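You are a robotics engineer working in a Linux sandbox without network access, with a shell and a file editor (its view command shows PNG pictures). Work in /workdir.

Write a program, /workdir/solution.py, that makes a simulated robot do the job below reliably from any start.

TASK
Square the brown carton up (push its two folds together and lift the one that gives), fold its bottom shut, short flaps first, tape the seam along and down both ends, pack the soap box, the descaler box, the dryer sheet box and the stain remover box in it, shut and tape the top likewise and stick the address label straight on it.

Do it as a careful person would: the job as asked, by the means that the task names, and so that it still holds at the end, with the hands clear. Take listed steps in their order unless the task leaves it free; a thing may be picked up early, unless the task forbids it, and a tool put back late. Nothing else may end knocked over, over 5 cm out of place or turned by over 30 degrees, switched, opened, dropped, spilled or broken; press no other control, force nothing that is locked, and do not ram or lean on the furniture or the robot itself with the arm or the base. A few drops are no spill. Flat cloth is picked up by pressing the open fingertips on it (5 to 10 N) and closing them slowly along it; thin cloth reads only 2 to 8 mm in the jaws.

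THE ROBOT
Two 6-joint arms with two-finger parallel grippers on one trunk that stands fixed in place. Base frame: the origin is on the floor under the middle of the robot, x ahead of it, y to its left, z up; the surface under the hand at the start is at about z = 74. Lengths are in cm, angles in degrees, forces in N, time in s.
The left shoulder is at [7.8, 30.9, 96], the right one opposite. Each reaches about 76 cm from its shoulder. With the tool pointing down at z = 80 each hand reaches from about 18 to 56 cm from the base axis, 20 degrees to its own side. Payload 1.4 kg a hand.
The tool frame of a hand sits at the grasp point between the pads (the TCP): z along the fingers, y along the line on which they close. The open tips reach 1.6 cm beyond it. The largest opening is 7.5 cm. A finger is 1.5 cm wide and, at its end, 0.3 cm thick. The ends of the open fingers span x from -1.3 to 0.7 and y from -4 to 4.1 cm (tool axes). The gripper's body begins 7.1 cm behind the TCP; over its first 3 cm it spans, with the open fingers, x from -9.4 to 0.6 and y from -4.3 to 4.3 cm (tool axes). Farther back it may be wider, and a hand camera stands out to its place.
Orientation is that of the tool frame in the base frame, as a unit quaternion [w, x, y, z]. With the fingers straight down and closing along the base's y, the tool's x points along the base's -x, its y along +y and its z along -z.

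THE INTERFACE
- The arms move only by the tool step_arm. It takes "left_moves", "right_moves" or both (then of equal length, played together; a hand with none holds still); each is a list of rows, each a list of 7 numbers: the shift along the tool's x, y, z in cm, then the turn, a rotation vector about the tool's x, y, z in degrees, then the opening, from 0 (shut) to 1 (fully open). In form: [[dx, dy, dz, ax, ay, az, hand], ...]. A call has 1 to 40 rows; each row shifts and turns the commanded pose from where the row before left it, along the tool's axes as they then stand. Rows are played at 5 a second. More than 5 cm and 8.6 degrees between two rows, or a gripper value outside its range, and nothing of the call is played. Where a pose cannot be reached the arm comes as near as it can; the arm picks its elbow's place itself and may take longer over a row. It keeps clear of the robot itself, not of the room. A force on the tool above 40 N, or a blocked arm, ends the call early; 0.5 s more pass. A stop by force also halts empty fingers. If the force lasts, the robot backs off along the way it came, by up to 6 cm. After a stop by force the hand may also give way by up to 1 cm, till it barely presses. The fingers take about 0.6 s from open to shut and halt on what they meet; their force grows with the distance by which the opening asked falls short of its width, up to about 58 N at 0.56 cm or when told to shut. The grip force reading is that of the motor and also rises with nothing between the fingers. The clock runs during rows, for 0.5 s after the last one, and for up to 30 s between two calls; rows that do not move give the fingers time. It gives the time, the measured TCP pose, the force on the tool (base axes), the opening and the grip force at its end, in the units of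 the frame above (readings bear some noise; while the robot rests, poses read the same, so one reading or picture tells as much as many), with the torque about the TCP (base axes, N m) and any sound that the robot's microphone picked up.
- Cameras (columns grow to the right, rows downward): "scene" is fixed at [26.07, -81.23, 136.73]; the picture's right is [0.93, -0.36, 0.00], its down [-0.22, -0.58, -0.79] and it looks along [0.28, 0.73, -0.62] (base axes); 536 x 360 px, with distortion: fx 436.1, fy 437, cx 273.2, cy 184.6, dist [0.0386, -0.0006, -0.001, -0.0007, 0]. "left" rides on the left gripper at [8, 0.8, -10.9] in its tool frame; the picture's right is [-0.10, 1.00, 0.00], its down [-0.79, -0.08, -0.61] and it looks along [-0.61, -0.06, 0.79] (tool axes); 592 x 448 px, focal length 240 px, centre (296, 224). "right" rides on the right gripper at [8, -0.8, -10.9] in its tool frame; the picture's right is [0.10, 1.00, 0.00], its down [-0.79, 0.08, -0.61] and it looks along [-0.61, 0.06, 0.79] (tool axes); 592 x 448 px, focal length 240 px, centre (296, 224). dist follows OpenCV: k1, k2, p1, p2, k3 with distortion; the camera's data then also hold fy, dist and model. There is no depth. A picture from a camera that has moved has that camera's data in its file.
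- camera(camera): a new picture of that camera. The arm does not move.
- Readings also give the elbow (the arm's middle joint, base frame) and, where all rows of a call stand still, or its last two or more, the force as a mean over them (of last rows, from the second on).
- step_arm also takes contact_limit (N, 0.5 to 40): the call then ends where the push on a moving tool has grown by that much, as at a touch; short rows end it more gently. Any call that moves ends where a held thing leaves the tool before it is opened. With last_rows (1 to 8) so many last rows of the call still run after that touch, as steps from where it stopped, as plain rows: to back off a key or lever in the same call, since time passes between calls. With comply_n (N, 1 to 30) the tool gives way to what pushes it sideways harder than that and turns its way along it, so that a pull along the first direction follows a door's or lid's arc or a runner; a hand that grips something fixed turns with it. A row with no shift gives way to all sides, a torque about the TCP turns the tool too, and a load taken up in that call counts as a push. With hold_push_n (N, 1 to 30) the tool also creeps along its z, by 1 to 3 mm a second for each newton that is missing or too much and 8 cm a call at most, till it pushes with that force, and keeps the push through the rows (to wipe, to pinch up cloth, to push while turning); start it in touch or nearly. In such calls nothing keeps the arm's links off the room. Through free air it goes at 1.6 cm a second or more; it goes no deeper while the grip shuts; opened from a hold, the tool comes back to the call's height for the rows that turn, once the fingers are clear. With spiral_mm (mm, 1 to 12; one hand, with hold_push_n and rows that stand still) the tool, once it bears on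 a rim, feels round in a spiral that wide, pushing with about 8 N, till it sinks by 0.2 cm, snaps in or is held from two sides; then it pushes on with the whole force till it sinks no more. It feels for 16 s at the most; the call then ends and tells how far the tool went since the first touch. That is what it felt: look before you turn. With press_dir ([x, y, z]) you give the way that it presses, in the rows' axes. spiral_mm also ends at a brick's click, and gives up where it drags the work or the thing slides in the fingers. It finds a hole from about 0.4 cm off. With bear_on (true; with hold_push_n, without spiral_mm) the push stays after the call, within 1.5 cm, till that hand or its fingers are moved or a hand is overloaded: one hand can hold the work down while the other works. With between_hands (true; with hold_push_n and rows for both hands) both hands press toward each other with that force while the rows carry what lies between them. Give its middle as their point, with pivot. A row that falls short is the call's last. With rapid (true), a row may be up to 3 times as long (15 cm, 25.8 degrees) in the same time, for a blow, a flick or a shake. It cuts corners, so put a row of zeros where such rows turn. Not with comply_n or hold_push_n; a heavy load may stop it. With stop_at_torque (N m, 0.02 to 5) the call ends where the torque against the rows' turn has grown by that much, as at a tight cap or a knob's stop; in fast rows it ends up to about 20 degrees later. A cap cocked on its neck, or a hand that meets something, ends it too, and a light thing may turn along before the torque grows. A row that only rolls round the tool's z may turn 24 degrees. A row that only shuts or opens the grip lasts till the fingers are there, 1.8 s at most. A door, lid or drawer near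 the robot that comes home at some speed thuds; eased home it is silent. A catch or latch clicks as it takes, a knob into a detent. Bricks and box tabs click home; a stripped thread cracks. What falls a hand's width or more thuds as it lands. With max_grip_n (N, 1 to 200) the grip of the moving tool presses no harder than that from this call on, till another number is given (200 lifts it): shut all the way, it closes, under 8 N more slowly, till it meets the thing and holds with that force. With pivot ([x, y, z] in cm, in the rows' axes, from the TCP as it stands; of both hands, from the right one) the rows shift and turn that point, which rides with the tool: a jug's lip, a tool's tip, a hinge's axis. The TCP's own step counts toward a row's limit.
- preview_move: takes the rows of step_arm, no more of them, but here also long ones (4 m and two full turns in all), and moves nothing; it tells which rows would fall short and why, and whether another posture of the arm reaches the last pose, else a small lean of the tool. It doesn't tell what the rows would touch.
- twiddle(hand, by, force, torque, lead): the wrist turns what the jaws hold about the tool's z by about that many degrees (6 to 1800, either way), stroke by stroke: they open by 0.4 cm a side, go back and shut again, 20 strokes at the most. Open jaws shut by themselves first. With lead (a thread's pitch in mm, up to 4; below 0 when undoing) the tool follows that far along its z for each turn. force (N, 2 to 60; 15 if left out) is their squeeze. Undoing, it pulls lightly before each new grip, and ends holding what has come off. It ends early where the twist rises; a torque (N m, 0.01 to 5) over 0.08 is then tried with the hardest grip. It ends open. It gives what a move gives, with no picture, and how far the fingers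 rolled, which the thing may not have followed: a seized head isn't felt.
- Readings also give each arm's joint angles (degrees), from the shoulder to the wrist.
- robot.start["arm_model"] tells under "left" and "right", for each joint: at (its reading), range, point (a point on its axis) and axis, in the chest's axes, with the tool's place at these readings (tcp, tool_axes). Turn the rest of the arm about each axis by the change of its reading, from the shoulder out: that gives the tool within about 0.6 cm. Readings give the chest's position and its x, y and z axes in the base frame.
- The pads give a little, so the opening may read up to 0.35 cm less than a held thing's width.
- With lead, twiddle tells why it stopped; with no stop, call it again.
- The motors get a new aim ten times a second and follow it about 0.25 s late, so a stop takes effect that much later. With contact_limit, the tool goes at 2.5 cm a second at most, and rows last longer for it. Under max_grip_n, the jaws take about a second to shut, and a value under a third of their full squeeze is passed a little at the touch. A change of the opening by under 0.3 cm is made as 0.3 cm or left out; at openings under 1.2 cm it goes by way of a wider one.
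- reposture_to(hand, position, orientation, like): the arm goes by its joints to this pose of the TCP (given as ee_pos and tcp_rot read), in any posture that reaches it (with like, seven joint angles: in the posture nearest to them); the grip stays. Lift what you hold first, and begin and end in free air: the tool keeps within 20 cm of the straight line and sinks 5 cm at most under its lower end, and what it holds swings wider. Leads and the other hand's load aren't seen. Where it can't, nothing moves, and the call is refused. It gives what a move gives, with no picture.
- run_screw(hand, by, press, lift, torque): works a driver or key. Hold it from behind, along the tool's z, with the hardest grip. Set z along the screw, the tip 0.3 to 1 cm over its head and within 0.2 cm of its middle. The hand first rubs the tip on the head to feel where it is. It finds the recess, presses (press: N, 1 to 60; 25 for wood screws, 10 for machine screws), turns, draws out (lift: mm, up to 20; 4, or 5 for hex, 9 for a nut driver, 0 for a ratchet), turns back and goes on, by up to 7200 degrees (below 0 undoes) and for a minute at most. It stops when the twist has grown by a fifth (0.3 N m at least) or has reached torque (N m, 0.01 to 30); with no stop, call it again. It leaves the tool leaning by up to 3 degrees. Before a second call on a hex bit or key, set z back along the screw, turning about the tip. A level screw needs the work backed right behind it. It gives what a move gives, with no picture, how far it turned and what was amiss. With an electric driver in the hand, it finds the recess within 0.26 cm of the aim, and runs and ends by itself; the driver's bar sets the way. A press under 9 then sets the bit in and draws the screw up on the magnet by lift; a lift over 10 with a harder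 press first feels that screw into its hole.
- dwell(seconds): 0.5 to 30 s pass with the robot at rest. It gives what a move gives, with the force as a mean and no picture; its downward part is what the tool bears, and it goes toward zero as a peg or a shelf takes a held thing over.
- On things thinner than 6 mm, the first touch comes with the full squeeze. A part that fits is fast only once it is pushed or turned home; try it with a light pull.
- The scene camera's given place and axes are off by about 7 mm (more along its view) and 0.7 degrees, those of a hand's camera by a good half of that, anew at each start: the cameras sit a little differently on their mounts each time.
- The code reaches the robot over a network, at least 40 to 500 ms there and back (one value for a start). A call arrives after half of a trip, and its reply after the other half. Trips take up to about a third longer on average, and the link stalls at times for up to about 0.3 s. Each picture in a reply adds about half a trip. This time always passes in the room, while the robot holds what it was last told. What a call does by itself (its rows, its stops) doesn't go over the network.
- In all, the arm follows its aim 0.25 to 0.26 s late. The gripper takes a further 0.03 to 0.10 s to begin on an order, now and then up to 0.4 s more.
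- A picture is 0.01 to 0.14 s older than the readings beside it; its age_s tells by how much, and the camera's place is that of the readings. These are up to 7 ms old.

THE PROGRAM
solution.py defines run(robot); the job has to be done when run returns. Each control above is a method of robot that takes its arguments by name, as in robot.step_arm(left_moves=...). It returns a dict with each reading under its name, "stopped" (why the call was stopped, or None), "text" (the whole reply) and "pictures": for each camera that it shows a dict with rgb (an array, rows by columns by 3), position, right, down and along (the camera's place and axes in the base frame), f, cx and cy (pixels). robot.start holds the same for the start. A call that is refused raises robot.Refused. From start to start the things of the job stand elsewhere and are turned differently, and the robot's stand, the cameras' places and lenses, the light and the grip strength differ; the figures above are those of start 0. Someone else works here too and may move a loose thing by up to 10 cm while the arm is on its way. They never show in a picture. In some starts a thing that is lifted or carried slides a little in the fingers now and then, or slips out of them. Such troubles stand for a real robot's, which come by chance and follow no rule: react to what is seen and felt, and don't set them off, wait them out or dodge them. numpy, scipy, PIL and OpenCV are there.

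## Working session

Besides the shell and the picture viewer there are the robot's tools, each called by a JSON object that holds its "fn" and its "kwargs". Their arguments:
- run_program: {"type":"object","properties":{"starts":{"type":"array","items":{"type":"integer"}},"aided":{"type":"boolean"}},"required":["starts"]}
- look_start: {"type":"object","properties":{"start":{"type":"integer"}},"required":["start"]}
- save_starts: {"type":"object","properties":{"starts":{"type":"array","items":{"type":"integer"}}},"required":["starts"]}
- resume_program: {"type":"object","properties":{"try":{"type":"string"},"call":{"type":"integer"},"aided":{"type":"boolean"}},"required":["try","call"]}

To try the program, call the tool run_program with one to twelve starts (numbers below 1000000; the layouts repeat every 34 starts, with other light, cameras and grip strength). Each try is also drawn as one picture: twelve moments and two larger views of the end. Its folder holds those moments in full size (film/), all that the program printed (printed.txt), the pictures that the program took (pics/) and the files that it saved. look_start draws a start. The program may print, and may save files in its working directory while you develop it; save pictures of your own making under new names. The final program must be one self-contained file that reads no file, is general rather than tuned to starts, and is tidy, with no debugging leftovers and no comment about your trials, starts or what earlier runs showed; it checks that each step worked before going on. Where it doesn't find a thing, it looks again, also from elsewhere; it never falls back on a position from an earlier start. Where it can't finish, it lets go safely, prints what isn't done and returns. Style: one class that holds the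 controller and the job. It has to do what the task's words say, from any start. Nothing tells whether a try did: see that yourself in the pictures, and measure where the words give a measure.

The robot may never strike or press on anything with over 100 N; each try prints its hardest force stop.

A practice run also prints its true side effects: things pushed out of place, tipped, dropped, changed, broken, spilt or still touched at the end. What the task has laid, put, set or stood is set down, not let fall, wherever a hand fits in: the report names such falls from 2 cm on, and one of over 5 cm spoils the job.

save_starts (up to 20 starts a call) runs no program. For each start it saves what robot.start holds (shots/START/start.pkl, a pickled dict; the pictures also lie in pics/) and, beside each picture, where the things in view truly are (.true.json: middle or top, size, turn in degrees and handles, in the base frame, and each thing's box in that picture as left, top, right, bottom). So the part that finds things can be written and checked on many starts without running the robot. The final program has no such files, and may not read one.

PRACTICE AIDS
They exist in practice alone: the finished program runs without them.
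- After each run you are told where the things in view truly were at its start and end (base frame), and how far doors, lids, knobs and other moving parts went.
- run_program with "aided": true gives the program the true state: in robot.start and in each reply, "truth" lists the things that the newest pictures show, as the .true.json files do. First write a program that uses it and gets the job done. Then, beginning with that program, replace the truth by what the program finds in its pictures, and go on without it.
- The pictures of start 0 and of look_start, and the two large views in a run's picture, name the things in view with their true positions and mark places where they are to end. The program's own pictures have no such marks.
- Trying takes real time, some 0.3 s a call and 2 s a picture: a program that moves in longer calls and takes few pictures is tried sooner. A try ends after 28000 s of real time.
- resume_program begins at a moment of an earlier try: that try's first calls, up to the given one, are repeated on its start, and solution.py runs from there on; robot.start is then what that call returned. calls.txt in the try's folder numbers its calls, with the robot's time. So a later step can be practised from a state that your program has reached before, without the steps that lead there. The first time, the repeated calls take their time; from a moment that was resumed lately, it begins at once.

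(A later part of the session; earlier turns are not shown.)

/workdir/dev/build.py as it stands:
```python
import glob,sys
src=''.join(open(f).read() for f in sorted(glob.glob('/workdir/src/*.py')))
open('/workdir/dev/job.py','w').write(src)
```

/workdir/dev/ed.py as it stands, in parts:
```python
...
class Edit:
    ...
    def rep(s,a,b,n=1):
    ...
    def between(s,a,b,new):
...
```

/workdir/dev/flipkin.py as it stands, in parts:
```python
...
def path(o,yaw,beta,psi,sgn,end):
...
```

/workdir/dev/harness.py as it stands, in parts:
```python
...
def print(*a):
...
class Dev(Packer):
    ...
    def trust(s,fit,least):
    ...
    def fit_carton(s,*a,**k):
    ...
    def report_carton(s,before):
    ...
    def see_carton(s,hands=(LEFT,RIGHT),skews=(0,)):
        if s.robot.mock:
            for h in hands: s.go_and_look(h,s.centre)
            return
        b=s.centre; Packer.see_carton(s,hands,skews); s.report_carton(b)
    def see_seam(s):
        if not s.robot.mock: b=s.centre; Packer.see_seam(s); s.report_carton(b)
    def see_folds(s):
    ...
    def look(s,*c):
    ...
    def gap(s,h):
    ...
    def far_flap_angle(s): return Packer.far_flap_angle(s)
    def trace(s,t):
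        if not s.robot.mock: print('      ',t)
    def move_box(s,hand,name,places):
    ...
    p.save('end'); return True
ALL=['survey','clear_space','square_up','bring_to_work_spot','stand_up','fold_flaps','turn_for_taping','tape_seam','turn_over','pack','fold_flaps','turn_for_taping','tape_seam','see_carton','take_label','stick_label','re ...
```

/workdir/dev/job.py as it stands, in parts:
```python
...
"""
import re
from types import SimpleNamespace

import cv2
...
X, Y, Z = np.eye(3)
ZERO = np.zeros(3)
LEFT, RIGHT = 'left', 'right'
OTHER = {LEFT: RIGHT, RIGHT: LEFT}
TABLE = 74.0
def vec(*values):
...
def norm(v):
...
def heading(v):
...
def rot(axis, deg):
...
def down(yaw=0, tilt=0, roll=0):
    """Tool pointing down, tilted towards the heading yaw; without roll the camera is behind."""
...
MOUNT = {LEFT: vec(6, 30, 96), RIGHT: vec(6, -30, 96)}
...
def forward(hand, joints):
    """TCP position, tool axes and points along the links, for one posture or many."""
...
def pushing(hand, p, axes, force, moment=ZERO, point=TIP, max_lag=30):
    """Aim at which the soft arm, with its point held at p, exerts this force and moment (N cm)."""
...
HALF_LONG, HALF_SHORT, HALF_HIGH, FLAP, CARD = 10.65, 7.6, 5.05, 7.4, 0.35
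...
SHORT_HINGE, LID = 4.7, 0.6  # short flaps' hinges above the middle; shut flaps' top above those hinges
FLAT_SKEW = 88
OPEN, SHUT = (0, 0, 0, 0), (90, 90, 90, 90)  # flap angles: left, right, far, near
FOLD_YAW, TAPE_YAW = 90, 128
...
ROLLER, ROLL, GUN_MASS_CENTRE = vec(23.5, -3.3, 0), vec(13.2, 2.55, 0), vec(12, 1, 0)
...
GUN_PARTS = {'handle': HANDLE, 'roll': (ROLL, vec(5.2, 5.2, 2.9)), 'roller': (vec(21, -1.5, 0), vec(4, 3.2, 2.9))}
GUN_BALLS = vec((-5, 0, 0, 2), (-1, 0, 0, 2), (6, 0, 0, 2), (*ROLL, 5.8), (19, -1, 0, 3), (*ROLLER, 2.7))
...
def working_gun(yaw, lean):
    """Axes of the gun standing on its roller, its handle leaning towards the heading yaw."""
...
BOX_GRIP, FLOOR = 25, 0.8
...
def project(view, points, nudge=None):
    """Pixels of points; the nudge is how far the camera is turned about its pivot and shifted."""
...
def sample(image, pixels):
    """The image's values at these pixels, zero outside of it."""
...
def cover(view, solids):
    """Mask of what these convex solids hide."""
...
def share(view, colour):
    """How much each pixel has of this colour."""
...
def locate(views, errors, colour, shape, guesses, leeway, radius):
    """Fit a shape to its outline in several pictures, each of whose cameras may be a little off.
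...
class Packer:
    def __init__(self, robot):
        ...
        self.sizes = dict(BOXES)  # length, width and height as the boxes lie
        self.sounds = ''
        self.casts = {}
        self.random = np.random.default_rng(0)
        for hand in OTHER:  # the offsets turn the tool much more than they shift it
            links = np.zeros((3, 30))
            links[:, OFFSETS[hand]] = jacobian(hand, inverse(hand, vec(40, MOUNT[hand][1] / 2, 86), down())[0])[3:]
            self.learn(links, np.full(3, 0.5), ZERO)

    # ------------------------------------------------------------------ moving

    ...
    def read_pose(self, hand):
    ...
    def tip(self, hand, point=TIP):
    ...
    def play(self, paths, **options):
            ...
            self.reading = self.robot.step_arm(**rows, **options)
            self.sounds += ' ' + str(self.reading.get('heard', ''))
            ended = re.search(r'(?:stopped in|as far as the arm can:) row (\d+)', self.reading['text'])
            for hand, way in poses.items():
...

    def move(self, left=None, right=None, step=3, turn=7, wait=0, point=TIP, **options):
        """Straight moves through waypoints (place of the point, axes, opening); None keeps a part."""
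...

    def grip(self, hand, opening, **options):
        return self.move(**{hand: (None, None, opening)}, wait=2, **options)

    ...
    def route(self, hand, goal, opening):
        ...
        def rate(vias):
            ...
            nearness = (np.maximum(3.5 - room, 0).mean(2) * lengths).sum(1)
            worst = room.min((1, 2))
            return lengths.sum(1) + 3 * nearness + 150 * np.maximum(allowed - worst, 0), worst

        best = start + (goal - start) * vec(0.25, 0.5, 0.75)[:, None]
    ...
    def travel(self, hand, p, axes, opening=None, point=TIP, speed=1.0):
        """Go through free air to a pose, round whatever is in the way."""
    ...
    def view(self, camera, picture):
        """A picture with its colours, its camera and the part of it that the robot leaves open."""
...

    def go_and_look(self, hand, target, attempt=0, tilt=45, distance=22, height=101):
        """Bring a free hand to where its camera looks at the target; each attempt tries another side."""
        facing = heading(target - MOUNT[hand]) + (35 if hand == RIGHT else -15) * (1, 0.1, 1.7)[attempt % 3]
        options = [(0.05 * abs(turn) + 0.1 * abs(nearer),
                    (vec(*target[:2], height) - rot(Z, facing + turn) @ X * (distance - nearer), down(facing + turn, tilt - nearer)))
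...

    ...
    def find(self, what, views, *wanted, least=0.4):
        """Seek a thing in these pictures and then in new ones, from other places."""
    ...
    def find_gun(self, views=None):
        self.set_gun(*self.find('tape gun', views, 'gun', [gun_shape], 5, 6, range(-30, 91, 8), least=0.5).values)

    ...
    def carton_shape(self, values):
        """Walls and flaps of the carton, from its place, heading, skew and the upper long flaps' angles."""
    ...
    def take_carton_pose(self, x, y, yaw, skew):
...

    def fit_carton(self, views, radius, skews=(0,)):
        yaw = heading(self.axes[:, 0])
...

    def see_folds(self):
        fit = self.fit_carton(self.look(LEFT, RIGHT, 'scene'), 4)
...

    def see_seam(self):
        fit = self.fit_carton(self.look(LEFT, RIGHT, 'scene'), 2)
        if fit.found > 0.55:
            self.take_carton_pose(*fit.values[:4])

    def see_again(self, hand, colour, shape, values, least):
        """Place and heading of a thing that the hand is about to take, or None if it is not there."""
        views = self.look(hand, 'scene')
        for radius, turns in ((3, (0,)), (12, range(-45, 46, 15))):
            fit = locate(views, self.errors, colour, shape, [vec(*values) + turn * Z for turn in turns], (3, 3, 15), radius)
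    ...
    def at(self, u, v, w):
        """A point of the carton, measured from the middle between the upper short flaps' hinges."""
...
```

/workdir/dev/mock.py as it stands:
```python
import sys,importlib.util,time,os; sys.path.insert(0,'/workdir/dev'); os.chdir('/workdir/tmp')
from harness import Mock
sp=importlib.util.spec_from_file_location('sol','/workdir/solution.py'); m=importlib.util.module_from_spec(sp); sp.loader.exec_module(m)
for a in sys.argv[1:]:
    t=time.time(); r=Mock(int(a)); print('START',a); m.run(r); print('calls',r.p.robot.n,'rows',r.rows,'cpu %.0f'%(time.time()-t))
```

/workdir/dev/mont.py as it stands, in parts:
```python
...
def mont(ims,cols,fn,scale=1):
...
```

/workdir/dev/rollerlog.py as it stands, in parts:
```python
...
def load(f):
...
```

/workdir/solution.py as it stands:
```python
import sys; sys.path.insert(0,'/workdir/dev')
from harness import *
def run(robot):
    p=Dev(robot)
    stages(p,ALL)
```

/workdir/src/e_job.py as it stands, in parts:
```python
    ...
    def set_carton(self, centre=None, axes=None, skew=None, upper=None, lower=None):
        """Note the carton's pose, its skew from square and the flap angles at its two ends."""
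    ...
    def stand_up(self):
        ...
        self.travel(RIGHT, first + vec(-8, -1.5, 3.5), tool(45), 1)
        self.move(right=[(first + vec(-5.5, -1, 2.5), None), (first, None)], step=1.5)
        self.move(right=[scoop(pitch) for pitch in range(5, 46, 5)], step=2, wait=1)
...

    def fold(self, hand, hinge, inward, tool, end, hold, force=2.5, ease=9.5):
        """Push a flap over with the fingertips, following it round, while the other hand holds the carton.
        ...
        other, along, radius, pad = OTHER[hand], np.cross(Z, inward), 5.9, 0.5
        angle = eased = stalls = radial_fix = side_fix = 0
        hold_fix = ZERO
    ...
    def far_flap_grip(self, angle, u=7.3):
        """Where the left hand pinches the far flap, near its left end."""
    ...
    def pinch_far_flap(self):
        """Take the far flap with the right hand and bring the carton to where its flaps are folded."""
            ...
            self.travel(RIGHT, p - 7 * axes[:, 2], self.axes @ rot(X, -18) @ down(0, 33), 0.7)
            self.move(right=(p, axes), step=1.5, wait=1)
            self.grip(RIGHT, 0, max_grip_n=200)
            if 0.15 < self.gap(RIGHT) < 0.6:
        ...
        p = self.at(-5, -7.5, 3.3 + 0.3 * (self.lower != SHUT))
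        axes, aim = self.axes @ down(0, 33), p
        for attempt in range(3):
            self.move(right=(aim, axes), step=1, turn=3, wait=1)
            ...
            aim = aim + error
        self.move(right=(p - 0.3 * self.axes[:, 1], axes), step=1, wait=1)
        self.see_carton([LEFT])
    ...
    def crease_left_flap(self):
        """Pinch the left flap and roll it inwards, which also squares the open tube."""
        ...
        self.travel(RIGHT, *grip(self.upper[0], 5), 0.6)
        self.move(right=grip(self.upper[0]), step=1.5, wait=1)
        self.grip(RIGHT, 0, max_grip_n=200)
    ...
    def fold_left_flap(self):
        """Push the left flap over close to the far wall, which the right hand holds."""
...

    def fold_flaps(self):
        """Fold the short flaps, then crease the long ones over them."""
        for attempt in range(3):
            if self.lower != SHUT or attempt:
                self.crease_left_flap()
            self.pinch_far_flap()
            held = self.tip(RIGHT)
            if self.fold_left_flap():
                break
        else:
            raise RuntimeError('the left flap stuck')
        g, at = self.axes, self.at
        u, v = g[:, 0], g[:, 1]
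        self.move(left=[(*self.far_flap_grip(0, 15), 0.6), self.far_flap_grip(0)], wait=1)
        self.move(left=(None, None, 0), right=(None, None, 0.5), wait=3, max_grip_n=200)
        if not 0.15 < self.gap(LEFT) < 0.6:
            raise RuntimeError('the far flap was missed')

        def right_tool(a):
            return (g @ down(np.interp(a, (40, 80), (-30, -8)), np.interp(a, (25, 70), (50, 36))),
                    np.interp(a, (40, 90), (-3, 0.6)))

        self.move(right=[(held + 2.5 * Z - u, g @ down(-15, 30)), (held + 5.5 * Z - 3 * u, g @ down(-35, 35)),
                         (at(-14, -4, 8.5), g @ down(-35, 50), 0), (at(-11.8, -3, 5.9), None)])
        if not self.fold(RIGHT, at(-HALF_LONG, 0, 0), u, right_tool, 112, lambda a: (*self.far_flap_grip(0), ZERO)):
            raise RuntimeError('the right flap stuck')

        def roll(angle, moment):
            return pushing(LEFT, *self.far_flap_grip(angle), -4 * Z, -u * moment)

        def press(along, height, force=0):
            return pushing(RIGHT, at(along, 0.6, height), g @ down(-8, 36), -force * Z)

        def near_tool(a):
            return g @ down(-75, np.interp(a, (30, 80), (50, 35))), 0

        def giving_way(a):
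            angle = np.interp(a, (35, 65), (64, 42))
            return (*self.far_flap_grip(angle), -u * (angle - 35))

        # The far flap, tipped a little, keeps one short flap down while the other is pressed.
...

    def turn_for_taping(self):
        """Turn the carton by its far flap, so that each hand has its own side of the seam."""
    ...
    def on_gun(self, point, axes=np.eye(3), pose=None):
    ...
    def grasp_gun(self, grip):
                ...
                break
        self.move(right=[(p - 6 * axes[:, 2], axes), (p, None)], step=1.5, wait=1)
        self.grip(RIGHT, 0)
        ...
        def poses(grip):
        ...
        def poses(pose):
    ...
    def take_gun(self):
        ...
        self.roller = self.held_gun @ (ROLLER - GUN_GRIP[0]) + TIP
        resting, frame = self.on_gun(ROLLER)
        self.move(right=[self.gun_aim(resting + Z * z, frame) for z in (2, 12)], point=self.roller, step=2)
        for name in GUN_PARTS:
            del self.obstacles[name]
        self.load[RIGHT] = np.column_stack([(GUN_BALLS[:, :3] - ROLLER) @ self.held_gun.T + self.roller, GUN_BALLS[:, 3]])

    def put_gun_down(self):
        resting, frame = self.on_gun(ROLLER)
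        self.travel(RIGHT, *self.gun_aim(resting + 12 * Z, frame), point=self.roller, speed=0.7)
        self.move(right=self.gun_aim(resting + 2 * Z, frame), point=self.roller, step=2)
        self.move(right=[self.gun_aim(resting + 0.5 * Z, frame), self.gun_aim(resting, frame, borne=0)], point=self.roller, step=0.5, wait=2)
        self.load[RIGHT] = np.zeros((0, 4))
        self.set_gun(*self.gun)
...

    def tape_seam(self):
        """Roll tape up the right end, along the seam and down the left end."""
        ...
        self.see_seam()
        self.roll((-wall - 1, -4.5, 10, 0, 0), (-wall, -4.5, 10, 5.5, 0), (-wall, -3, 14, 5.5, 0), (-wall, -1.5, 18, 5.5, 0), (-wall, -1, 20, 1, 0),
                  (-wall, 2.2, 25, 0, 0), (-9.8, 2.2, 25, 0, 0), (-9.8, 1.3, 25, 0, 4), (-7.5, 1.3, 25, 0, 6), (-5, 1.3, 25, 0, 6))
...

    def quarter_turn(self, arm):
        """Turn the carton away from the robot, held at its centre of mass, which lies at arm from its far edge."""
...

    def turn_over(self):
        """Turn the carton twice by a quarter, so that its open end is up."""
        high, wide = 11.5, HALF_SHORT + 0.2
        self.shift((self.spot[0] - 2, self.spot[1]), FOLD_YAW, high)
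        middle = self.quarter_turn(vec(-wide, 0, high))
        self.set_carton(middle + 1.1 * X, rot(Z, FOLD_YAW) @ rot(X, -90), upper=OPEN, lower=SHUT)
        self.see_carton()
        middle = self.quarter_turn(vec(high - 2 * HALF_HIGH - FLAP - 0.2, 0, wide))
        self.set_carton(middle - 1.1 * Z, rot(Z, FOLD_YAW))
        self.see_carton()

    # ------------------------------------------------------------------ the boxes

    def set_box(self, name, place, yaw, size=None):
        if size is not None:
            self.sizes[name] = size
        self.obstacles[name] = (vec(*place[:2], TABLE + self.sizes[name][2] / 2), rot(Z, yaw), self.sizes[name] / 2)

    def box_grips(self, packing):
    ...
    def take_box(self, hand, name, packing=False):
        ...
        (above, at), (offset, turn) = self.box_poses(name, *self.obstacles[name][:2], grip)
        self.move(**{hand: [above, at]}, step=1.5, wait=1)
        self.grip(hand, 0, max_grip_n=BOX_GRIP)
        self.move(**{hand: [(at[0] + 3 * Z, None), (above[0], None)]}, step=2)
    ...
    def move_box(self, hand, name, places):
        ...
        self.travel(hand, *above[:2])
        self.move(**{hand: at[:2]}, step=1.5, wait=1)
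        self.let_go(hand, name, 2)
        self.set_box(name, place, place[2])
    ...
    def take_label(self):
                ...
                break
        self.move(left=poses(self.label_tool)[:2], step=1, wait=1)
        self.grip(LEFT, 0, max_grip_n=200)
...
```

```bash
cd /workdir; export OMP_NUM_THREADS=1 OPENBLAS_NUM_THREADS=1; cat dev/ev.py; cat > dev/shots.py <<'E'
"""load the camera calls of a run as (n, where, Packer with that state, view)"""
import sys; sys.path.insert(0,'/workdir/dev')
from harness import *
def shots(run,lo=0,hi=9999,where=''):
    f=open(f'/workdir/runs/{run}/shots.pkl','rb')
    while True:
        try: d=pickle.load(f)
        except EOFError: return
        if lo<=d['n']<=hi and where in d['where']:
            p=Packer.__new__(Packer); p.__dict__.update(d['state']); p.reading=d['reading']; p.trace=lambda t:0
            yield d,p,p.view(d['camera'],d['pic'])
E
python - <<'E'
import sys; sys.path.insert(0,'dev')
from shots import *
from mont import mont
ims=[]
for run,lo,hi in(('073_start8',236,240),('073_start16',197,201),('073_start7',200,240)):
    k=0
    for d,p,v in shots(run,lo,hi,'shift'):
        im=np.ascontiguousarray(d['pic']['rgb'][...,::-1]); s=np.clip(v.saturation*200,0,255).astype(np.uint8)
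        def prof(pts):
            px=project(v,pts); return np.round([np.median(sample(v.saturation.astype(np.float32),px)),np.median(sample(v.hue.astype(np.float32),px)),np.median(sample(v.light,px))],2)
        us=np.linspace(-9,9,10)
        np.set_printoptions(precision=2)
        print(run,d['n'],d['camera'],'seam',prof(vec(*[p.at(u,1,LID) for u in us])),'lid',prof(vec(*[p.at(u,5,LID) for u in us])),
              *[(e,prof(vec(*[p.at(e*10.85,x,-1.5) for x in(-1,0,1)])),prof(vec(*[p.at(e*10.85,x,-2) for x in(-5,5,6)]))) for e in(1,-1)])
        if d['camera']!='scene': im=im[::-1,::-1].copy()
        ims.append(im)
mont(ims[:9],3,'tmp/m.png',0.8)
E
```

```text
import sys; sys.path.insert(0,'/workdir/dev')
from vt import *
ims=[]
for a in sys.argv[1:]:
    d,name=a.split(':'); name=[b for b in BOXES if b.startswith(name)][0]
    S=[s for s,_ in zip(shots(d),range(6))]; n=int(d.split('start')[1])
    try: st=pickle.load(open(f'/workdir/runs/{d}/start.pkl','rb'))
    except OSError: st=pickle.load(open(f'/workdir/shots/{n}/start.pkl','rb'))
    p=P(R0(st)); p.shots=S; p.fits={}; p.survey(); f,sh=p.fits[name]
    row=[[],[]]
    for v in [f.views[i] for i in (0,3,4,2)]:
        c=project(v,sh(f.values)[0]).mean(0); r=max(22,int(np.ptp(project(v,sh(f.values)[0]),axis=0).max()*.75)); r=min(r,100)
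        M=np.array([[100/r,0,100-(c[0]+.5)*100/r+.5*100/r],[0,100/r,100-(c[1])*100/r]])
        A=cv2.warpAffine(v.rgb[:,:,::-1],M,(200,200)); E=cv2.warpAffine(np.dstack([(evidence(v,name)*127+128).astype(np.uint8)]*3),M,(200,200))
        w,nn=outline(v,sh(f.values),2)
        for q in project(v,w@sh(f.values)[0]): cv2.circle(E,tuple(np.clip(M@[*q,1],-999,999).round().astype(int)),1,(0,0,255),-1)
        ims+=[A,E]
mont(ims,8,'/workdir/tmp/m.png')
073_start8 238 scene seam [  0.04 -24.     3.93] lid [  0.06 -33.57   4.16] (1, array([ 0.03, 28.42,  4.24], dtype=float32), array([ 0.03, 76.09,  4.01], dtype=float32)) (-1, array([0.02, 5.5 , 4.02], dtype=float32), array([  0.05, -39.99,   4.2 ], dtype=float32))
073_start8 239 left seam [  0.59 -53.29   4.49] lid [  0.41 -57.36   4.55] (1, array([  1.01, -66.61,   4.35], dtype=float32), array([  0.36, -58.9 ,   4.6 ], dtype=float32)) (-1, array([  0.45, -57.15,   4.55], dtype=float32), array([  0.41, -57.33,   4.56], dtype=float32))
073_start8 240 right seam [  0.71 -58.56   4.58] lid [  0.41 -58.62   4.7 ] (1, array([  0.41, -57.79,   4.69], dtype=float32), array([  0.38, -56.83,   4.6 ], dtype=float32)) (-1, array([  1.17, -67.1 ,   3.97], dtype=float32), array([  0.35, -59.72,   4.37], dtype=float32))
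073_start16 199 scene seam [  0.66 -59.03   4.3 ] lid [  0.21 -53.11   4.48] (1, array([  1.09, -68.75,   4.33], dtype=float32), array([  0.07, 127.71,   4.37], dtype=float32)) (-1, array([  0.06, -32.56,   3.91], dtype=float32), array([  0.06, -41.27,   4.22], dtype=float32))
073_start16 200 left seam [  0.68 -56.66   4.48] lid [  0.44 -58.94   4.58] (1, array([  1.08, -68.85,   4.26], dtype=float32), array([  0.38, -61.02,   4.5 ], dtype=float32)) (-1, array([  0.61, -55.55,   4.53], dtype=float32), array([  0.42, -58.16,   4.59], dtype=float32))
073_start16 201 right seam [  0.79 -60.5    4.51] lid [  0.42 -58.18   4.65] (1, array([  0.48, -58.43,   4.67], dtype=float32), array([  0.4 , -58.49,   4.63], dtype=float32)) (-1, array([  1.18, -66.64,   3.87], dtype=float32), array([  0.39, -65.6 ,   4.23], dtype=float32))
073_start7 231 scene seam [  0.18 -54.57   4.22] lid [  0.05 -55.35   4.  ] (1, array([  1.12, -66.93,   4.31], dtype=float32), array([  0.46, -59.65,   4.54], dtype=float32)) (-1, array([  1.03, -59.17,   3.76], dtype=float32), array([  0.47, -59.84,   4.08], dtype=float32))
073_start7 232 left seam [  0.71 -57.94   4.63] lid [  0.44 -59.17   4.75] (1, array([  1.04, -66.71,   4.37], dtype=float32), array([  0.41, -61.54,   4.62], dtype=float32)) (-1, array([  0.66, -57.72,   4.66], dtype=float32), array([  0.42, -57.63,   4.76], dtype=float32))
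073_start7 233 right seam [  0.72 -58.16   4.69] lid [  0.41 -57.36   4.83] (1, array([  0.44, -57.33,   4.81], dtype=float32), array([  0.4 , -57.87,   4.72], dtype=float32)) (-1, array([  0.74, -61.03,   4.16], dtype=float32), array([  0.41, -63.82,   4.34], dtype=float32))
```

View /workdir/tmp/m.png

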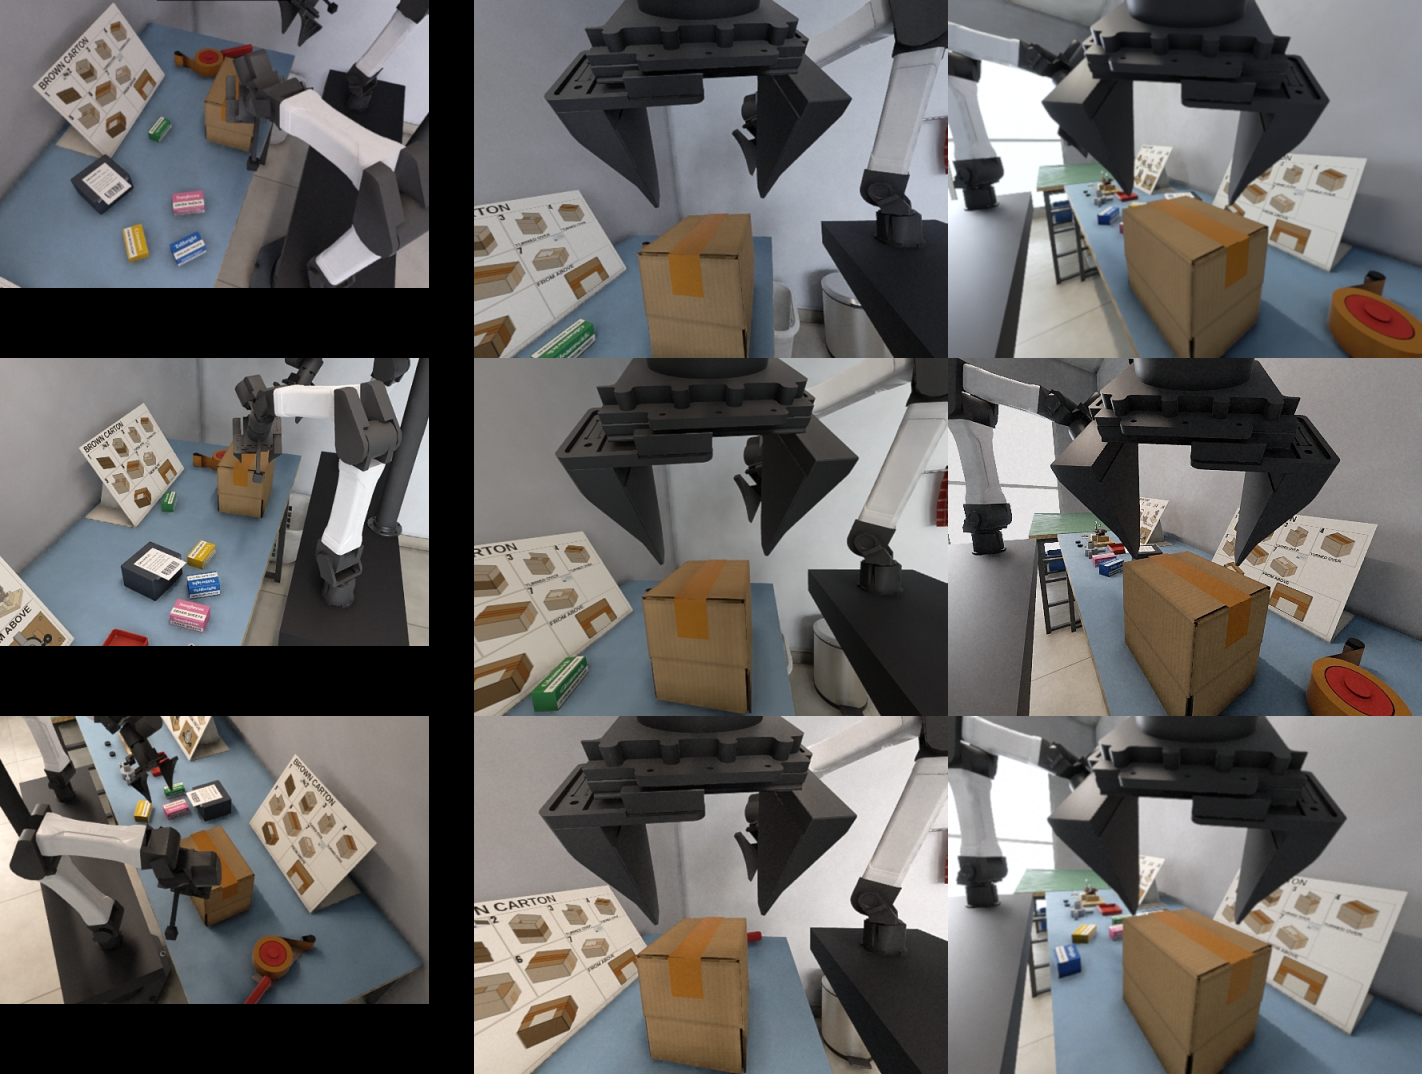

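```bash
cd /workdir; export OMP_NUM_THREADS=1 OPENBLAS_NUM_THREADS=1; cp -r src src_073
python - <<'E'
import sys; sys.path.insert(0,'/workdir/dev')
from ed import Edit
with Edit('c_control') as e:
    e.rep("""                for hand in OTHER:
                    self.command[hand] = (*self.read_pose(hand), self.command[hand][2])
""","""                for hand in OTHER:
                    self.command[hand] = (*self.read_pose(hand), self.command[hand][2])
                    if len(self.load[hand]) and f'({hand} hand): the held thing left' in self.reading['stopped']:
                        self.load[hand] = EMPTY
                        raise RuntimeError(f'the {hand} hand lost what it held')
""")
    e.rep("""    def grip(self, hand, opening, **options):""","""    def reach(self, hand, *way, step=1.5, free=1):
        \"\"\"Go through the waypoints, making good at each what the friction of the joints leaves.\"\"\"
        lag = ZERO
        for p, *rest in way:
            for attempt in range(3):
                self.move(**{hand: (p + lag, *rest)}, step=step, turn=4.5 * step, wait=1)
                error = (p - self.tip(hand)) * free
                if norm(error) < 0.5:
                    break
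                lag = np.clip(lag + 0.8 * error, -3, 3)

    def grip(self, hand, opening, **options):""")
    e.rep("np.zeros((0, 4))","EMPTY")
    e.rep("        self.sounds = ''\n","")
    e.rep("            self.sounds += ' ' + str(self.reading.get('heard', ''))\n","")
    e.rep("""            worst = room.min((1, 2))
            return lengths.sum(1) + 3 * nearness + 150 * np.maximum(allowed - worst, 0), worst
""","""            worst, top = room.min((1, 2)), forward(hand, corners)[0][..., 2].max(1)
            return lengths.sum(1) + 3 * nearness + 150 * np.maximum(allowed - worst, 0) + 4 * top * bool(len(self.load[hand])), worst
""")
with Edit('a_base') as e:
    e.rep("ZERO = np.zeros(3)\n","ZERO, EMPTY = np.zeros(3), np.zeros((0, 4))\n")
with Edit('e_job') as e:
    e.rep("np.zeros((0, 4))","EMPTY",0)
    # ---- fold(): may begin at an angle
    e.rep("def fold(self, hand, hinge, inward, tool, end, hold, force=2.5, ease=9.5):","def fold(self, hand, hinge, inward, tool, end, hold, force=2.5, ease=9.5, angle=0):")
    e.rep("angle = eased = stalls = radial_fix = side_fix = 0","eased = stalls = radial_fix = side_fix = 0")
    e.between("    def fold_flaps(self):","    def turn_for_taping(self):",'''    def fold_flaps(self):
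        """Fold the short flaps, then crease the long ones over them."""
        for attempt in range(3):
            if self.lower != SHUT or attempt:
                self.crease_left_flap()
            self.pinch_far_flap()
            if self.fold_left_flap():
                break
        else:
            raise RuntimeError('the left flap stuck')
        self.fold_right_flap()
        self.fold_far_flap()
        self.fold_near_flap()

    def fold_right_flap(self):
        """Hand the far flap over to the left hand, which frees the right one for the right flap."""
        g, held = self.axes, self.tip(RIGHT)
        self.move(left=(*self.far_flap_grip(0, 15), 0.6))
        self.reach(LEFT, self.far_flap_grip(0, 12.5), self.far_flap_grip(0), step=2)
        self.move(left=(None, None, 0), right=(None, None, 0.5), wait=3, max_grip_n=200)
        if not 0.15 < self.gap(LEFT) < 0.6:
            raise RuntimeError('the far flap was missed')

        def tool(a):
            return (g @ down(np.interp(a, (40, 80), (-30, -8)), np.interp(a, (25, 70), (50, 36))),
                    np.interp(a, (40, 90), (-3, 0.6)))

        self.move(right=[(held + g @ vec(-1, 0, 2.5), g @ down(-15, 30)), (held + g @ vec(-3, 0, 5.5), g @ down(-35, 35)),
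                         (self.at(-14, -4, 8.5), g @ down(-35, 50), 0), (self.at(-11.8, -3, 5.9), None)])
        if not self.fold(RIGHT, self.at(-HALF_LONG, 0, 0), g[:, 0], tool, 104, lambda a: (*self.far_flap_grip(0), ZERO)):
            raise RuntimeError('the right flap stuck')

    def roll_far_flap(self, angle):
        return pushing(LEFT, *self.far_flap_grip(angle), -4 * Z, -42 * self.axes[:, 0])

    def fold_far_flap(self):
        """Tipped a little, the far flap keeps one short flap down while the other is pressed; then it goes over both."""
        tool, u, end = self.axes @ down(-8, 36), self.axes[:, 0], -1
        for attempt in range(5):
            for angle in ((30, 47) if attempt else (20,)):
                self.move(left=self.roll_far_flap(angle), step=1, turn=4, wait=1)
                self.trace(f'tipped {self.far_flap_angle():.0f}')
                if self.far_flap_angle() < angle - 8 or self.gap(LEFT) > 0.5:
                    self.move(left=self.roll_far_flap(20), step=1, turn=4)
                    break
            else:
                if attempt:
                    self.move(right=[(self.at(5 * end, 0.6, 3), tool), (self.at(0, 2, 9), self.axes @ down(-30, 40))], step=2)
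                    return
            self.move(right=[(self.at(5 * end, 0.6, 5.5), tool), (self.at(-5.5 * end, 0.6, 5.5), None)], step=2)
            end = -end
            self.fold(RIGHT, self.at(HALF_LONG * end, 0, 0), -u * end, lambda a: (tool, -0.6 * end), 99,
                      lambda a: (*self.far_flap_grip(18), -36 * u), force=4, ease=20, angle=54)
        raise RuntimeError('the far flap stuck')

    def fold_near_flap(self):
        """Push the near flap flat while the far one gives way to it. Both spring back by half."""
        g, at = self.axes, self.at

        def tool(a):
            return g @ down(-75, np.interp(a, (30, 80), (50, 35))), 0

        def giving_way(a):
            angle = np.interp(a, (35, 65), (64, 42))
            return (*self.far_flap_grip(angle), -g[:, 0] * (angle - 35))

        self.move(left=self.roll_far_flap(64), right=[(at(1, 10, 10), tool(0)[0]), (at(2, 9, 6.7), None)], turn=4)
        if not self.fold(RIGHT, at(2, 7.5, 0.35), -g[:, 1], tool, 88, giving_way, force=4, ease=20):
            raise RuntimeError('the near flap stuck')
        self.move(left=self.far_flap_grip(36), right=[(at(2, 2, 2), tool(90)[0]), (at(0, 5, 6), None), (at(-3, 8, 9), None)])
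        self.set_carton(upper=TENT)

''')
    e.rep("""            self.move(right=(p, axes), step=1.5, wait=1)
            self.grip(RIGHT, 0, max_grip_n=200)""","""            self.reach(RIGHT, (p, axes))
            self.grip(RIGHT, 0, max_grip_n=200)""")
    e.between("        axes, aim = self.axes @ down(0, 33), p\n","        self.move(right=(p - 0.3 * self.axes[:, 1], axes)","""        axes = self.axes @ down(0, 33)
        self.reach(RIGHT, (p, axes), step=1, free=X + Y)
""")
    e.rep("self.move(right=grip(self.upper[0]), step=1.5, wait=1)","self.reach(RIGHT, grip(self.upper[0]))")
    e.rep("self.move(right=[(p - 6 * axes[:, 2], axes), (p, None)], step=1.5, wait=1)","self.reach(RIGHT, (p - 5 * axes[:, 2], axes), (p, None))")
    e.rep("self.move(right=[(first + vec(-5.5, -1, 2.5), None), (first, None)], step=1.5)","self.reach(RIGHT, (first + vec(-5.5, -1, 2.5),), (first,))")
    # ---- gun
    e.between("        resting, frame = self.on_gun(ROLLER)\n        self.move(right=[self.gun_aim(resting + Z * z","    def put_gun_down","""        for name in GUN_PARTS:
            del self.obstacles[name]
        self.load[RIGHT] = np.column_stack([(GUN_BALLS[:, :3] - ROLLER) @ self.held_gun.T + self.roller, GUN_BALLS[:, 3]])
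        resting, frame = self.on_gun(ROLLER)
        self.move(right=[self.gun_aim(resting + Z * z, frame) for z in (2, 12)], point=self.roller, step=2)

""")
    e.between("    def tape_seam(self):","        self.roll((-wall - 1, -4.5",'''    def press_long_flaps(self):
        """Hold both long flaps shut with the left hand's jaws across the seam; the steeper far flap is caught first."""
        for attempt in range(3):
            across, rolled = (self.axes @ rot(X, roll) @ down(180, 42) for roll in (0, 15))
            self.travel(LEFT, self.at(7, -1.7, 10), rolled, 1)
            if self.upper != SHUT:
                self.reach(LEFT, (self.at(6, -1.7, 8),), (self.at(6, -1.7, 5.7),), (self.at(6, 0.5, 5),), step=1.2)
            seam, aside = self.at(6, 0, 0.9), ZERO
            for height, opening, force in ((3.6, 1, 3), (2.3, 0.8, 8), (0.9, 0.45, 16)):
                goal = self.at(6, 0, height)
                self.move(left=(*pushing(LEFT, goal + aside, across, -force * (Z + 0.2 * self.axes[:, 0]), max_lag=11), opening), step=1, wait=1)
                aside = aside + 0.8 * self.axes[:, 1] * ((goal - self.tip(LEFT)) @ self.axes[:, 1])
            if self.see_seam():
                return
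            self.move(left=[(seam + Z, across), (self.at(7, 0, 9), None, 1)], step=2)
        raise RuntimeError('the long flaps did not shut')

    def tape(self):
        """Tape the upper seam, if need be again, until the tape shows all along it and on both ends."""
        for attempt in range(4):
            try:
                self.tape_seam()
            except RuntimeError as trouble:
                self.trace(f'TROUBLE {trouble}')
                self.free_hands()
                self.find_gun()
            shares = self.tape_found(self.see_carton())
            self.trace(f'tape {shares}')
            if min(shares) > 0.7:
                return
        raise RuntimeError('the tape does not cover the seam and both ends')

    def tape_seam(self):
        """Roll tape up the right end, along the seam and down the left end."""
        self.take_gun()
        wall, self.drag = HALF_LONG + 1.45, ZERO
        self.travel(RIGHT, *self.gun_aim(self.at(-wall - 5, 0, -4), working_gun(heading(self.axes[:, 0]), 10)),
                    point=self.roller, speed=0.7)
        self.press_long_flaps()
        across = self.axes @ down(180, 42)
''')
    e.between("    def quarter_turn(self, arm):","    # ------------------------------------------------------------------ the boxes",'''    def turn_over(self):
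        """Lift the carton by the rim of its open end, so that it swings round and hangs with that end up."""
        self.shift(self.spot, FOLD_YAW, 11.5)
        rim = 3.9
        for attempt in range(3):
            yaw, start = heading(self.axes[:, 0]), self.centre + self.axes[:, 2] * (rim if self.upper == OPEN else -rim)
            lowest = CARD + HALF_HIGH + rim
            way = [(start, yaw, -25, 4), (start, yaw, -25, 7)]
            way += [(vec(*(start + (vec(*self.spot, 0) - start) * t)[:2], TABLE + height), yaw + (FOLD_YAW - yaw) * t, 40 * t - 25, 7, push)
                    for t, height, push in ((0.3, 10.5, 0), (0.6, 12.5, 0), (1, 15, 0), (1, 15, 0), (1, 12, 0), (1, lowest + 0.8, 0), (1, lowest, 2))]
            self.carry(way)
            self.set_carton(vec(*self.spot, TABLE + lowest - rim), rot(Z, FOLD_YAW), upper=OPEN, lower=SHUT)
            self.see_how_it_lies()
            if self.upper == OPEN and self.axes[2, 2] > 0.5:
                return
        raise RuntimeError('the carton did not turn over')

''')
    e.rep("""        self.move(**{hand: [above, at]}, step=1.5, wait=1)
        self.grip(hand, 0, max_grip_n=BOX_GRIP)""","""        self.move(**{hand: above})
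        self.reach(hand, (at[0] + 0.45 * (above[0] - at[0]),), at)
        self.grip(hand, 0, max_grip_n=BOX_GRIP)""")
    e.rep("        self.move(**{hand: at[:2]}, step=1.5, wait=1)\n","        self.reach(hand, at[:2])\n")
    e.rep("self.move(left=poses(self.label_tool)[:2], step=1, wait=1)","self.reach(LEFT, *poses(self.label_tool)[:2], step=1)")
    e.s+='''
    def free_hands(self):
        """Put down what the hands hold and take them out of the way."""
        for hand in OTHER:
            if not len(self.load[hand]):
                self.grip(hand, 1)
                self.move(**{hand: (self.tip(hand) + 5 * Z * (self.tip(hand)[2] < 100), self.pose(hand)[1])})
        if len(self.load[RIGHT]):
            self.put_gun_down()
'''
with Edit('b_things') as e:
    e.rep("OPEN, SHUT = (0, 0, 0, 0), (90, 90, 90, 90)","OPEN, TENT, SHUT = (0, 0, 0, 0), (86, 86, 36, 44), (90, 90, 90, 90)")
with Edit('d_vision') as e:
    e.rep("def go_and_look(self, hand, target, attempt=0, tilt=45, distance=22, height=101):","def go_and_look(self, hand, attempt=0, tilt=45, distance=22, height=101):")
    e.rep('''Bring a free hand to where its camera looks at the target; each attempt tries another side."""
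        facing = heading(target - MOUNT[hand]) + (35 if hand == RIGHT else -15) * (1, 0.1, 1.7)[attempt % 3]
''','''Bring a free hand to where its camera sees its own end of the carton; each attempt tries another side."""
        target = self.centre
        facing = (heading(self.axes[:, 0]) - 40 if hand == RIGHT else heading(target - MOUNT[hand]) - 15) + (0, -25, 20)[attempt % 3]
''')
    e.between("    def fit_carton(self","    def see_folds(self):",'''    def fit_carton(self, views, radius, skews=(0,), flaps=None):
        yaw = heading(self.axes[:, 0])
        guesses = [vec(*self.centre[:2], yaw + turn, self.skew + skew, *angles)
                   for turn in ((0, -12, 12, -24, 24) if radius > 5 else (0,)) for skew in skews for angles in flaps or [self.upper[2:]]]
        loose = 12 if 10 < self.upper[2] < 80 or flaps else 3
        skew = 0.1 if self.skew == FLAT_SKEW else 2 if max(self.upper + self.lower) > 60 else 10
        return locate(views, self.errors, 'carton', self.carton_shape, guesses, (4, 4, 10, skew, loose, loose), radius)

    def look_at_carton(self, hands=(LEFT, RIGHT), attempt=0):
        for hand in hands:
            self.go_and_look(hand, attempt)
        return self.look('scene', *hands)

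    def see_carton(self, hands=(LEFT, RIGHT), skews=(0,)):
        """Find the carton about where it is expected. Returns the views that show it."""
        for attempt in range(3):
            views = self.look_at_carton(hands, attempt)
            for radius in (4, 12):
                fit = self.fit_carton(views, radius, skews)
                if self.trust(fit, 0.6):
                    self.take_carton_pose(*fit.values[:4])
                    return fit.views
        raise RuntimeError('the carton is not standing as it should')

    def see_how_it_lies(self):
        """Find the carton with one end taped, whether it stands or lies; the tape tells which end that is."""
        centre, frame = self.centre, self.axes
        for attempt in range(3):
            views, results = self.look_at_carton(attempt=attempt), []
            for pitch, ends in product((0, -90), ((OPEN, SHUT), (SHUT, OPEN))):
                self.set_carton(centre, frame @ rot(X, pitch), 0, *ends)
                fit = self.fit_carton(views, 8)
                self.take_carton_pose(*fit.values[:4])
                legs = self.tape_found(fit.views, 1 if self.upper == SHUT else -1)[1:]
                results.append((fit.found + 0.15 * sum(legs), fit, (self.centre, self.axes, self.skew, *ends)))
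                self.trace(f'lies {pitch} {ends[0][0]} q{fit.found:.2f} {legs}')
                if results[-1][0] > 0.95:
                    break
            score, fit, state = max(results, key=lambda result: result[0])
            self.set_carton(*state)
            if score > 0.75 and self.trust(fit, 0.6):
                return
        raise RuntimeError('the carton is not standing as it should')

    def tape_found(self, views, end=1):
        """Shares of the seam and of the left and right leg, at this end of the carton, on which tape shows."""
        strips = [(Z * end, [vec(u, 0, end * (HALF_HIGH + 0.3)) for u in np.linspace(-9.5, 9.5, 14)])]
        strips += [(X * side, [vec(side * (HALF_LONG + 0.2), 0, end * (HALF_HIGH - w)) for w in (0.6, 1.2, 1.8, 2.4, 3)]) for side in (1, -1)]
        shares = []
        for normal, strip in strips:
            points = self.centre + (vec(*strip)[:, None] + vec(-0.8, 0.8, -5.5, 5.5)[:, None] * Y) @ self.axes.T
            taped = np.zeros(len(strip), bool)
            for view in views:
                sight = view.position - points.mean((0, 1))
                if sight @ self.axes @ normal > 0.15 * norm(sight):
                    colour, free = (sample(np.float32(plane), project(view, points)) for plane in (view.saturation, view.open))
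                    taped |= (free.min(1) > 0.9) & (colour[:, :2].min(1) > max(0.5, np.median(colour[:, 2:]) + 0.1))
            shares.append(round(taped.mean(), 2))
        return shares

''')
    e.between("    def see_seam(self):","    def see_again(",'''    def see_seam(self):
        """Whether both long flaps lie flat under the left hand."""
        fit = self.fit_carton(self.look(LEFT, 'scene'), 2, flaps=[(90, 90), (40, 75), (75, 46), (40, 46)])
        if fit.found > 0.55:
            self.take_carton_pose(*fit.values[:4])
        self.set_carton(upper=SHUT if min(fit.values[4:]) > 78 else TENT)
        return self.upper == SHUT

''')
    e.rep("self.find('tape gun', views, 'gun', [gun_shape], 5, 6, range(-30, 91, 8), least=0.5)","self.find('tape gun', views, 'gun', [gun_shape], 5, 6, range(-30, 91 if views else 330, 8), least=0.5)")
with Edit('a_base') as e:
    e.rep("import re\n","import re\nfrom itertools import product\n")
with Edit('/workdir/dev/harness.py') as e:
    e.rep("for h in hands: s.go_and_look(h,s.centre)\n            return","for h in hands: s.go_and_look(h)\n            return")
    e.rep("b=s.centre; Packer.see_carton(s,hands,skews); s.report_carton(b)","b=s.centre; v=Packer.see_carton(s,hands,skews); s.report_carton(b); return v\n    def see_how_it_lies(s):\n        if s.robot.mock: return s.see_carton()\n        b=s.centre; Packer.see_how_it_lies(s); s.report_carton(b)\n    def tape_found(s,*a): return [1,1,1] if s.robot.mock else Packer.tape_found(s,*a)")
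    e.rep("        if not s.robot.mock: b=s.centre; Packer.see_seam(s); s.report_carton(b)","        if s.robot.mock: s.set_carton(upper=SHUT); return True\n        b=s.centre; r=Packer.see_seam(s); s.report_carton(b); return r")
    e.rep("'tape_seam'","'tape'",2)
    e.rep("'tape','see_carton','take_label'","'tape','take_label'")
    e.rep("        if not s.robot.mock: print('      ',t)","        if not s.robot.mock or 'TROUBLE' in t: print('      ',t)")
E
python - <<'E'
import sys; sys.path.insert(0,'/workdir/dev')
from shots import *
for run,lo,hi in(('073_start8',236,240),('073_start16',197,201),('073_start7',200,240)):
    S=list(shots(run,lo,hi,'shift')); p=S[-1][1]; V=[s[2] for s in S]; f=p.fit_carton(V,4); p.take_carton_pose(*f.values[:4]); print(run,f.found,p.tape_found(f.views),p.tape_found(f.views,-1))
for run,lo,hi in(('073_start8',253,257),('073_start8',270,274),('073_start16',214,218),('073_start8',236,240)):
    S=list(shots(run,lo,hi)); p=S[-1][1]; V=[s[2] for s in S]; p.look_at_carton=lambda **k:V; p.trace=print; p.axes=rot(Z,90); t=time.time(); p.see_how_it_lies(); print(run,p.centre,p.axes[:,2],p.upper,time.time()-t)
for run,lo,hi in(('073_start8',156,226),('073_start8',470,480),('073_start16',100,190),('073_start7',100,230)):
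    S=[s for s in shots(run,lo,hi,'see_seam') if s[0]['camera']!='right']; p=S[-1][1]; V=[s[2] for s in S]; p.upper=TENT
    f=p.fit_carton(V,2,flaps=[(90, 90), (40, 75), (75, 46), (40, 46)]); print(run,f.found,f.values,f.doubt)
E
for s in 3 8; do python dev/mock.py $s & done; wait
```

```text
073_start8 0.7647058823529411 [np.float64(1.0), np.float64(1.0), np.float64(1.0)] [np.float64(0.0), np.float64(0.0), np.float64(0.0)]
073_start16 0.878345498783455 [np.float64(1.0), np.float64(1.0), np.float64(1.0)] [np.float64(0.0), np.float64(0.0), np.float64(0.0)]
073_start7 0.9015317286652079 [np.float64(1.0), np.float64(1.0), np.float64(1.0)] [np.float64(0.0), np.float64(0.0), np.float64(0.0)]
lies 0 0 q0.41 [np.float64(0.0), np.float64(0.0)]
lies 0 90 q0.42 [np.float64(0.0), np.float64(0.0)]
lies -90 0 q0.79 [np.float64(1.0), np.float64(1.0)]
073_start8 [ 46.  -21.   81.8] [-1. -0.  0.] (0, 0, 0, 0) 0.6490797996520996
lies 0 0 q0.87 [np.float64(0.2), np.float64(0.0)]
lies 0 90 q0.82 [np.float64(0.0), np.float64(0.0)]
lies -90 0 q0.43 [np.float64(0.0), np.float64(0.0)]
lies -90 90 q0.50 [np.float64(0.0), np.float64(0.0)]
073_start8 [ 43.5 -20.7  79.4] [0. 0. 1.] (0, 0, 0, 0) 0.8025157451629639
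lies 0 0 q0.84 [np.float64(1.0), np.float64(0.0)]
073_start16 [ 41.3 -20.8  79.4] [0. 0. 1.] (0, 0, 0, 0) 0.21736645698547363
lies 0 0 q0.74 [np.float64(0.0), np.float64(0.0)]
lies 0 90 q0.77 [np.float64(1.0), np.float64(1.0)]
073_start8 [ 40.7 -20.9  86.5] [0. 0. 1.] (90, 90, 90, 90) 0.37898969650268555
073_start8 0.6540284360189573 [ 42.5 -21.2 130.6   0.1  91.   92.7] [ 0.2  0.2  0.7  0.9 10.8 11.2]
073_start8 0.9174757281553398 [ 42.4 -20.4 125.6   1.9  35.5  78.9] [0.2 0.2 0.6 0.7 0.7 5.8]
073_start16 0.8592964824120602 [ 40.9 -20.7 126.8   0.4  43.   77.1] [ 0.2  0.2  0.7  1.   7.5 11.8]
073_start7 0.9345794392523364 [ 40.8 -20.9 127.1   1.2  95.2  97. ] [ 0.2  0.2  0.6  0.6  9.9 10.6]
START 3
   edge 25 spot [ 41.  -19.7] gun [ 51.9 -39.2  12.6] flat [42.4 -9.  74.5] 90
calls 404 rows 3234 cpu 21
START 8
   edge 30 spot [ 42. -21.] gun [ 60.6 -44.7  20.9] flat [ 46.5 -15.6  74.5] 118
calls 404 rows 3217 cpu 21
```

```bash
cd /workdir; export OMP_NUM_THREADS=1 OPENBLAS_NUM_THREADS=1; python - <<'E'
import sys; sys.path.insert(0,'/workdir/dev')
from shots import *
from mont import mont
ims=[]
for run,lo,hi in(('073_start8',156,226),('073_start8',470,480),('073_start16',100,190),('073_start7',100,230)):
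    S=[s for s in shots(run,lo,hi,'see_seam') if s[0]['camera']!='right']; p=S[-1][1]; V=[s[2] for s in S]; p.upper=TENT
    f=p.fit_carton(V,2,flaps=[(90, 90), (40, 75), (75, 46)]); p.take_carton_pose(*f.values[:4]); v=f.views[0]
    im=np.ascontiguousarray(S[0][0]['pic']['rgb'][...,::-1])
    shut=cv2.dilate(cover(v,p.carton_shape((*f.values[:4],90,90))),np.ones((9,9)))
    out=[]
    for side in(-1,1):
        pts=vec(*[p.at(u,side*(7.7-r*sin(a)),0.5+r*cos(a)) for a in(48,56) for u in np.linspace(-4,10,15) for r in np.arange(1,7)])
        px=project(v,pts); ok=sample(v.open*(1-shut),px)>0.9; c=sample(np.float32(share(v,'carton')),px)
        out.append((ok.sum(),c[ok].mean()))
        for q,o in zip(px,ok):
            if o: cv2.circle(im,tuple(q.round().astype(int)),1,(0,0,255),-1)
    print(run,f.values,out); ims.append(im[::-1,::-1].copy())
for run,lo,hi in(('073_start8',270,274),):
    S=list(shots(run,lo,hi)); p=S[-1][1]; V=[s[2] for s in S]; f=p.fit_carton(V,4); p.take_carton_pose(*f.values[:4])
    for (d,_,_),v in zip(S[1:],f.views[1:]):
        im=np.ascontiguousarray(d['pic']['rgb'][...,::-1])
        for side in(1,-1):
            for w in(.6,1.8,3):
                for y in(-5.5,-.8,.8,5.5): cv2.circle(im,tuple(project(v,p.centre+p.axes@vec(side*10.85,y,-5.05+w)).round().astype(int)),1,(0,0,255),-1)
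        ims.append(im[::-1,::-1].copy())
mont(ims,3,'tmp/m.png',0.8)
E
```

```text
073_start8 [ 42.5 -21.2 130.6   0.1  91.   92.7] [(np.int64(4), np.float32(0.0)), (np.int64(70), np.float32(0.0))]
073_start8 [ 42.4 -20.4 125.6   1.9  35.5  78.9] [(np.int64(25), np.float32(1.0)), (np.int64(10), np.float32(0.0))]
073_start16 [ 40.9 -20.7 126.8   0.4  43.   77.1] [(np.int64(4), np.float32(0.0)), (np.int64(54), np.float32(0.0))]
073_start7 [ 40.8 -20.9 127.1   1.2  95.2  97. ] [(np.int64(4), np.float32(0.0)), (np.int64(64), np.float32(0.0))]
```

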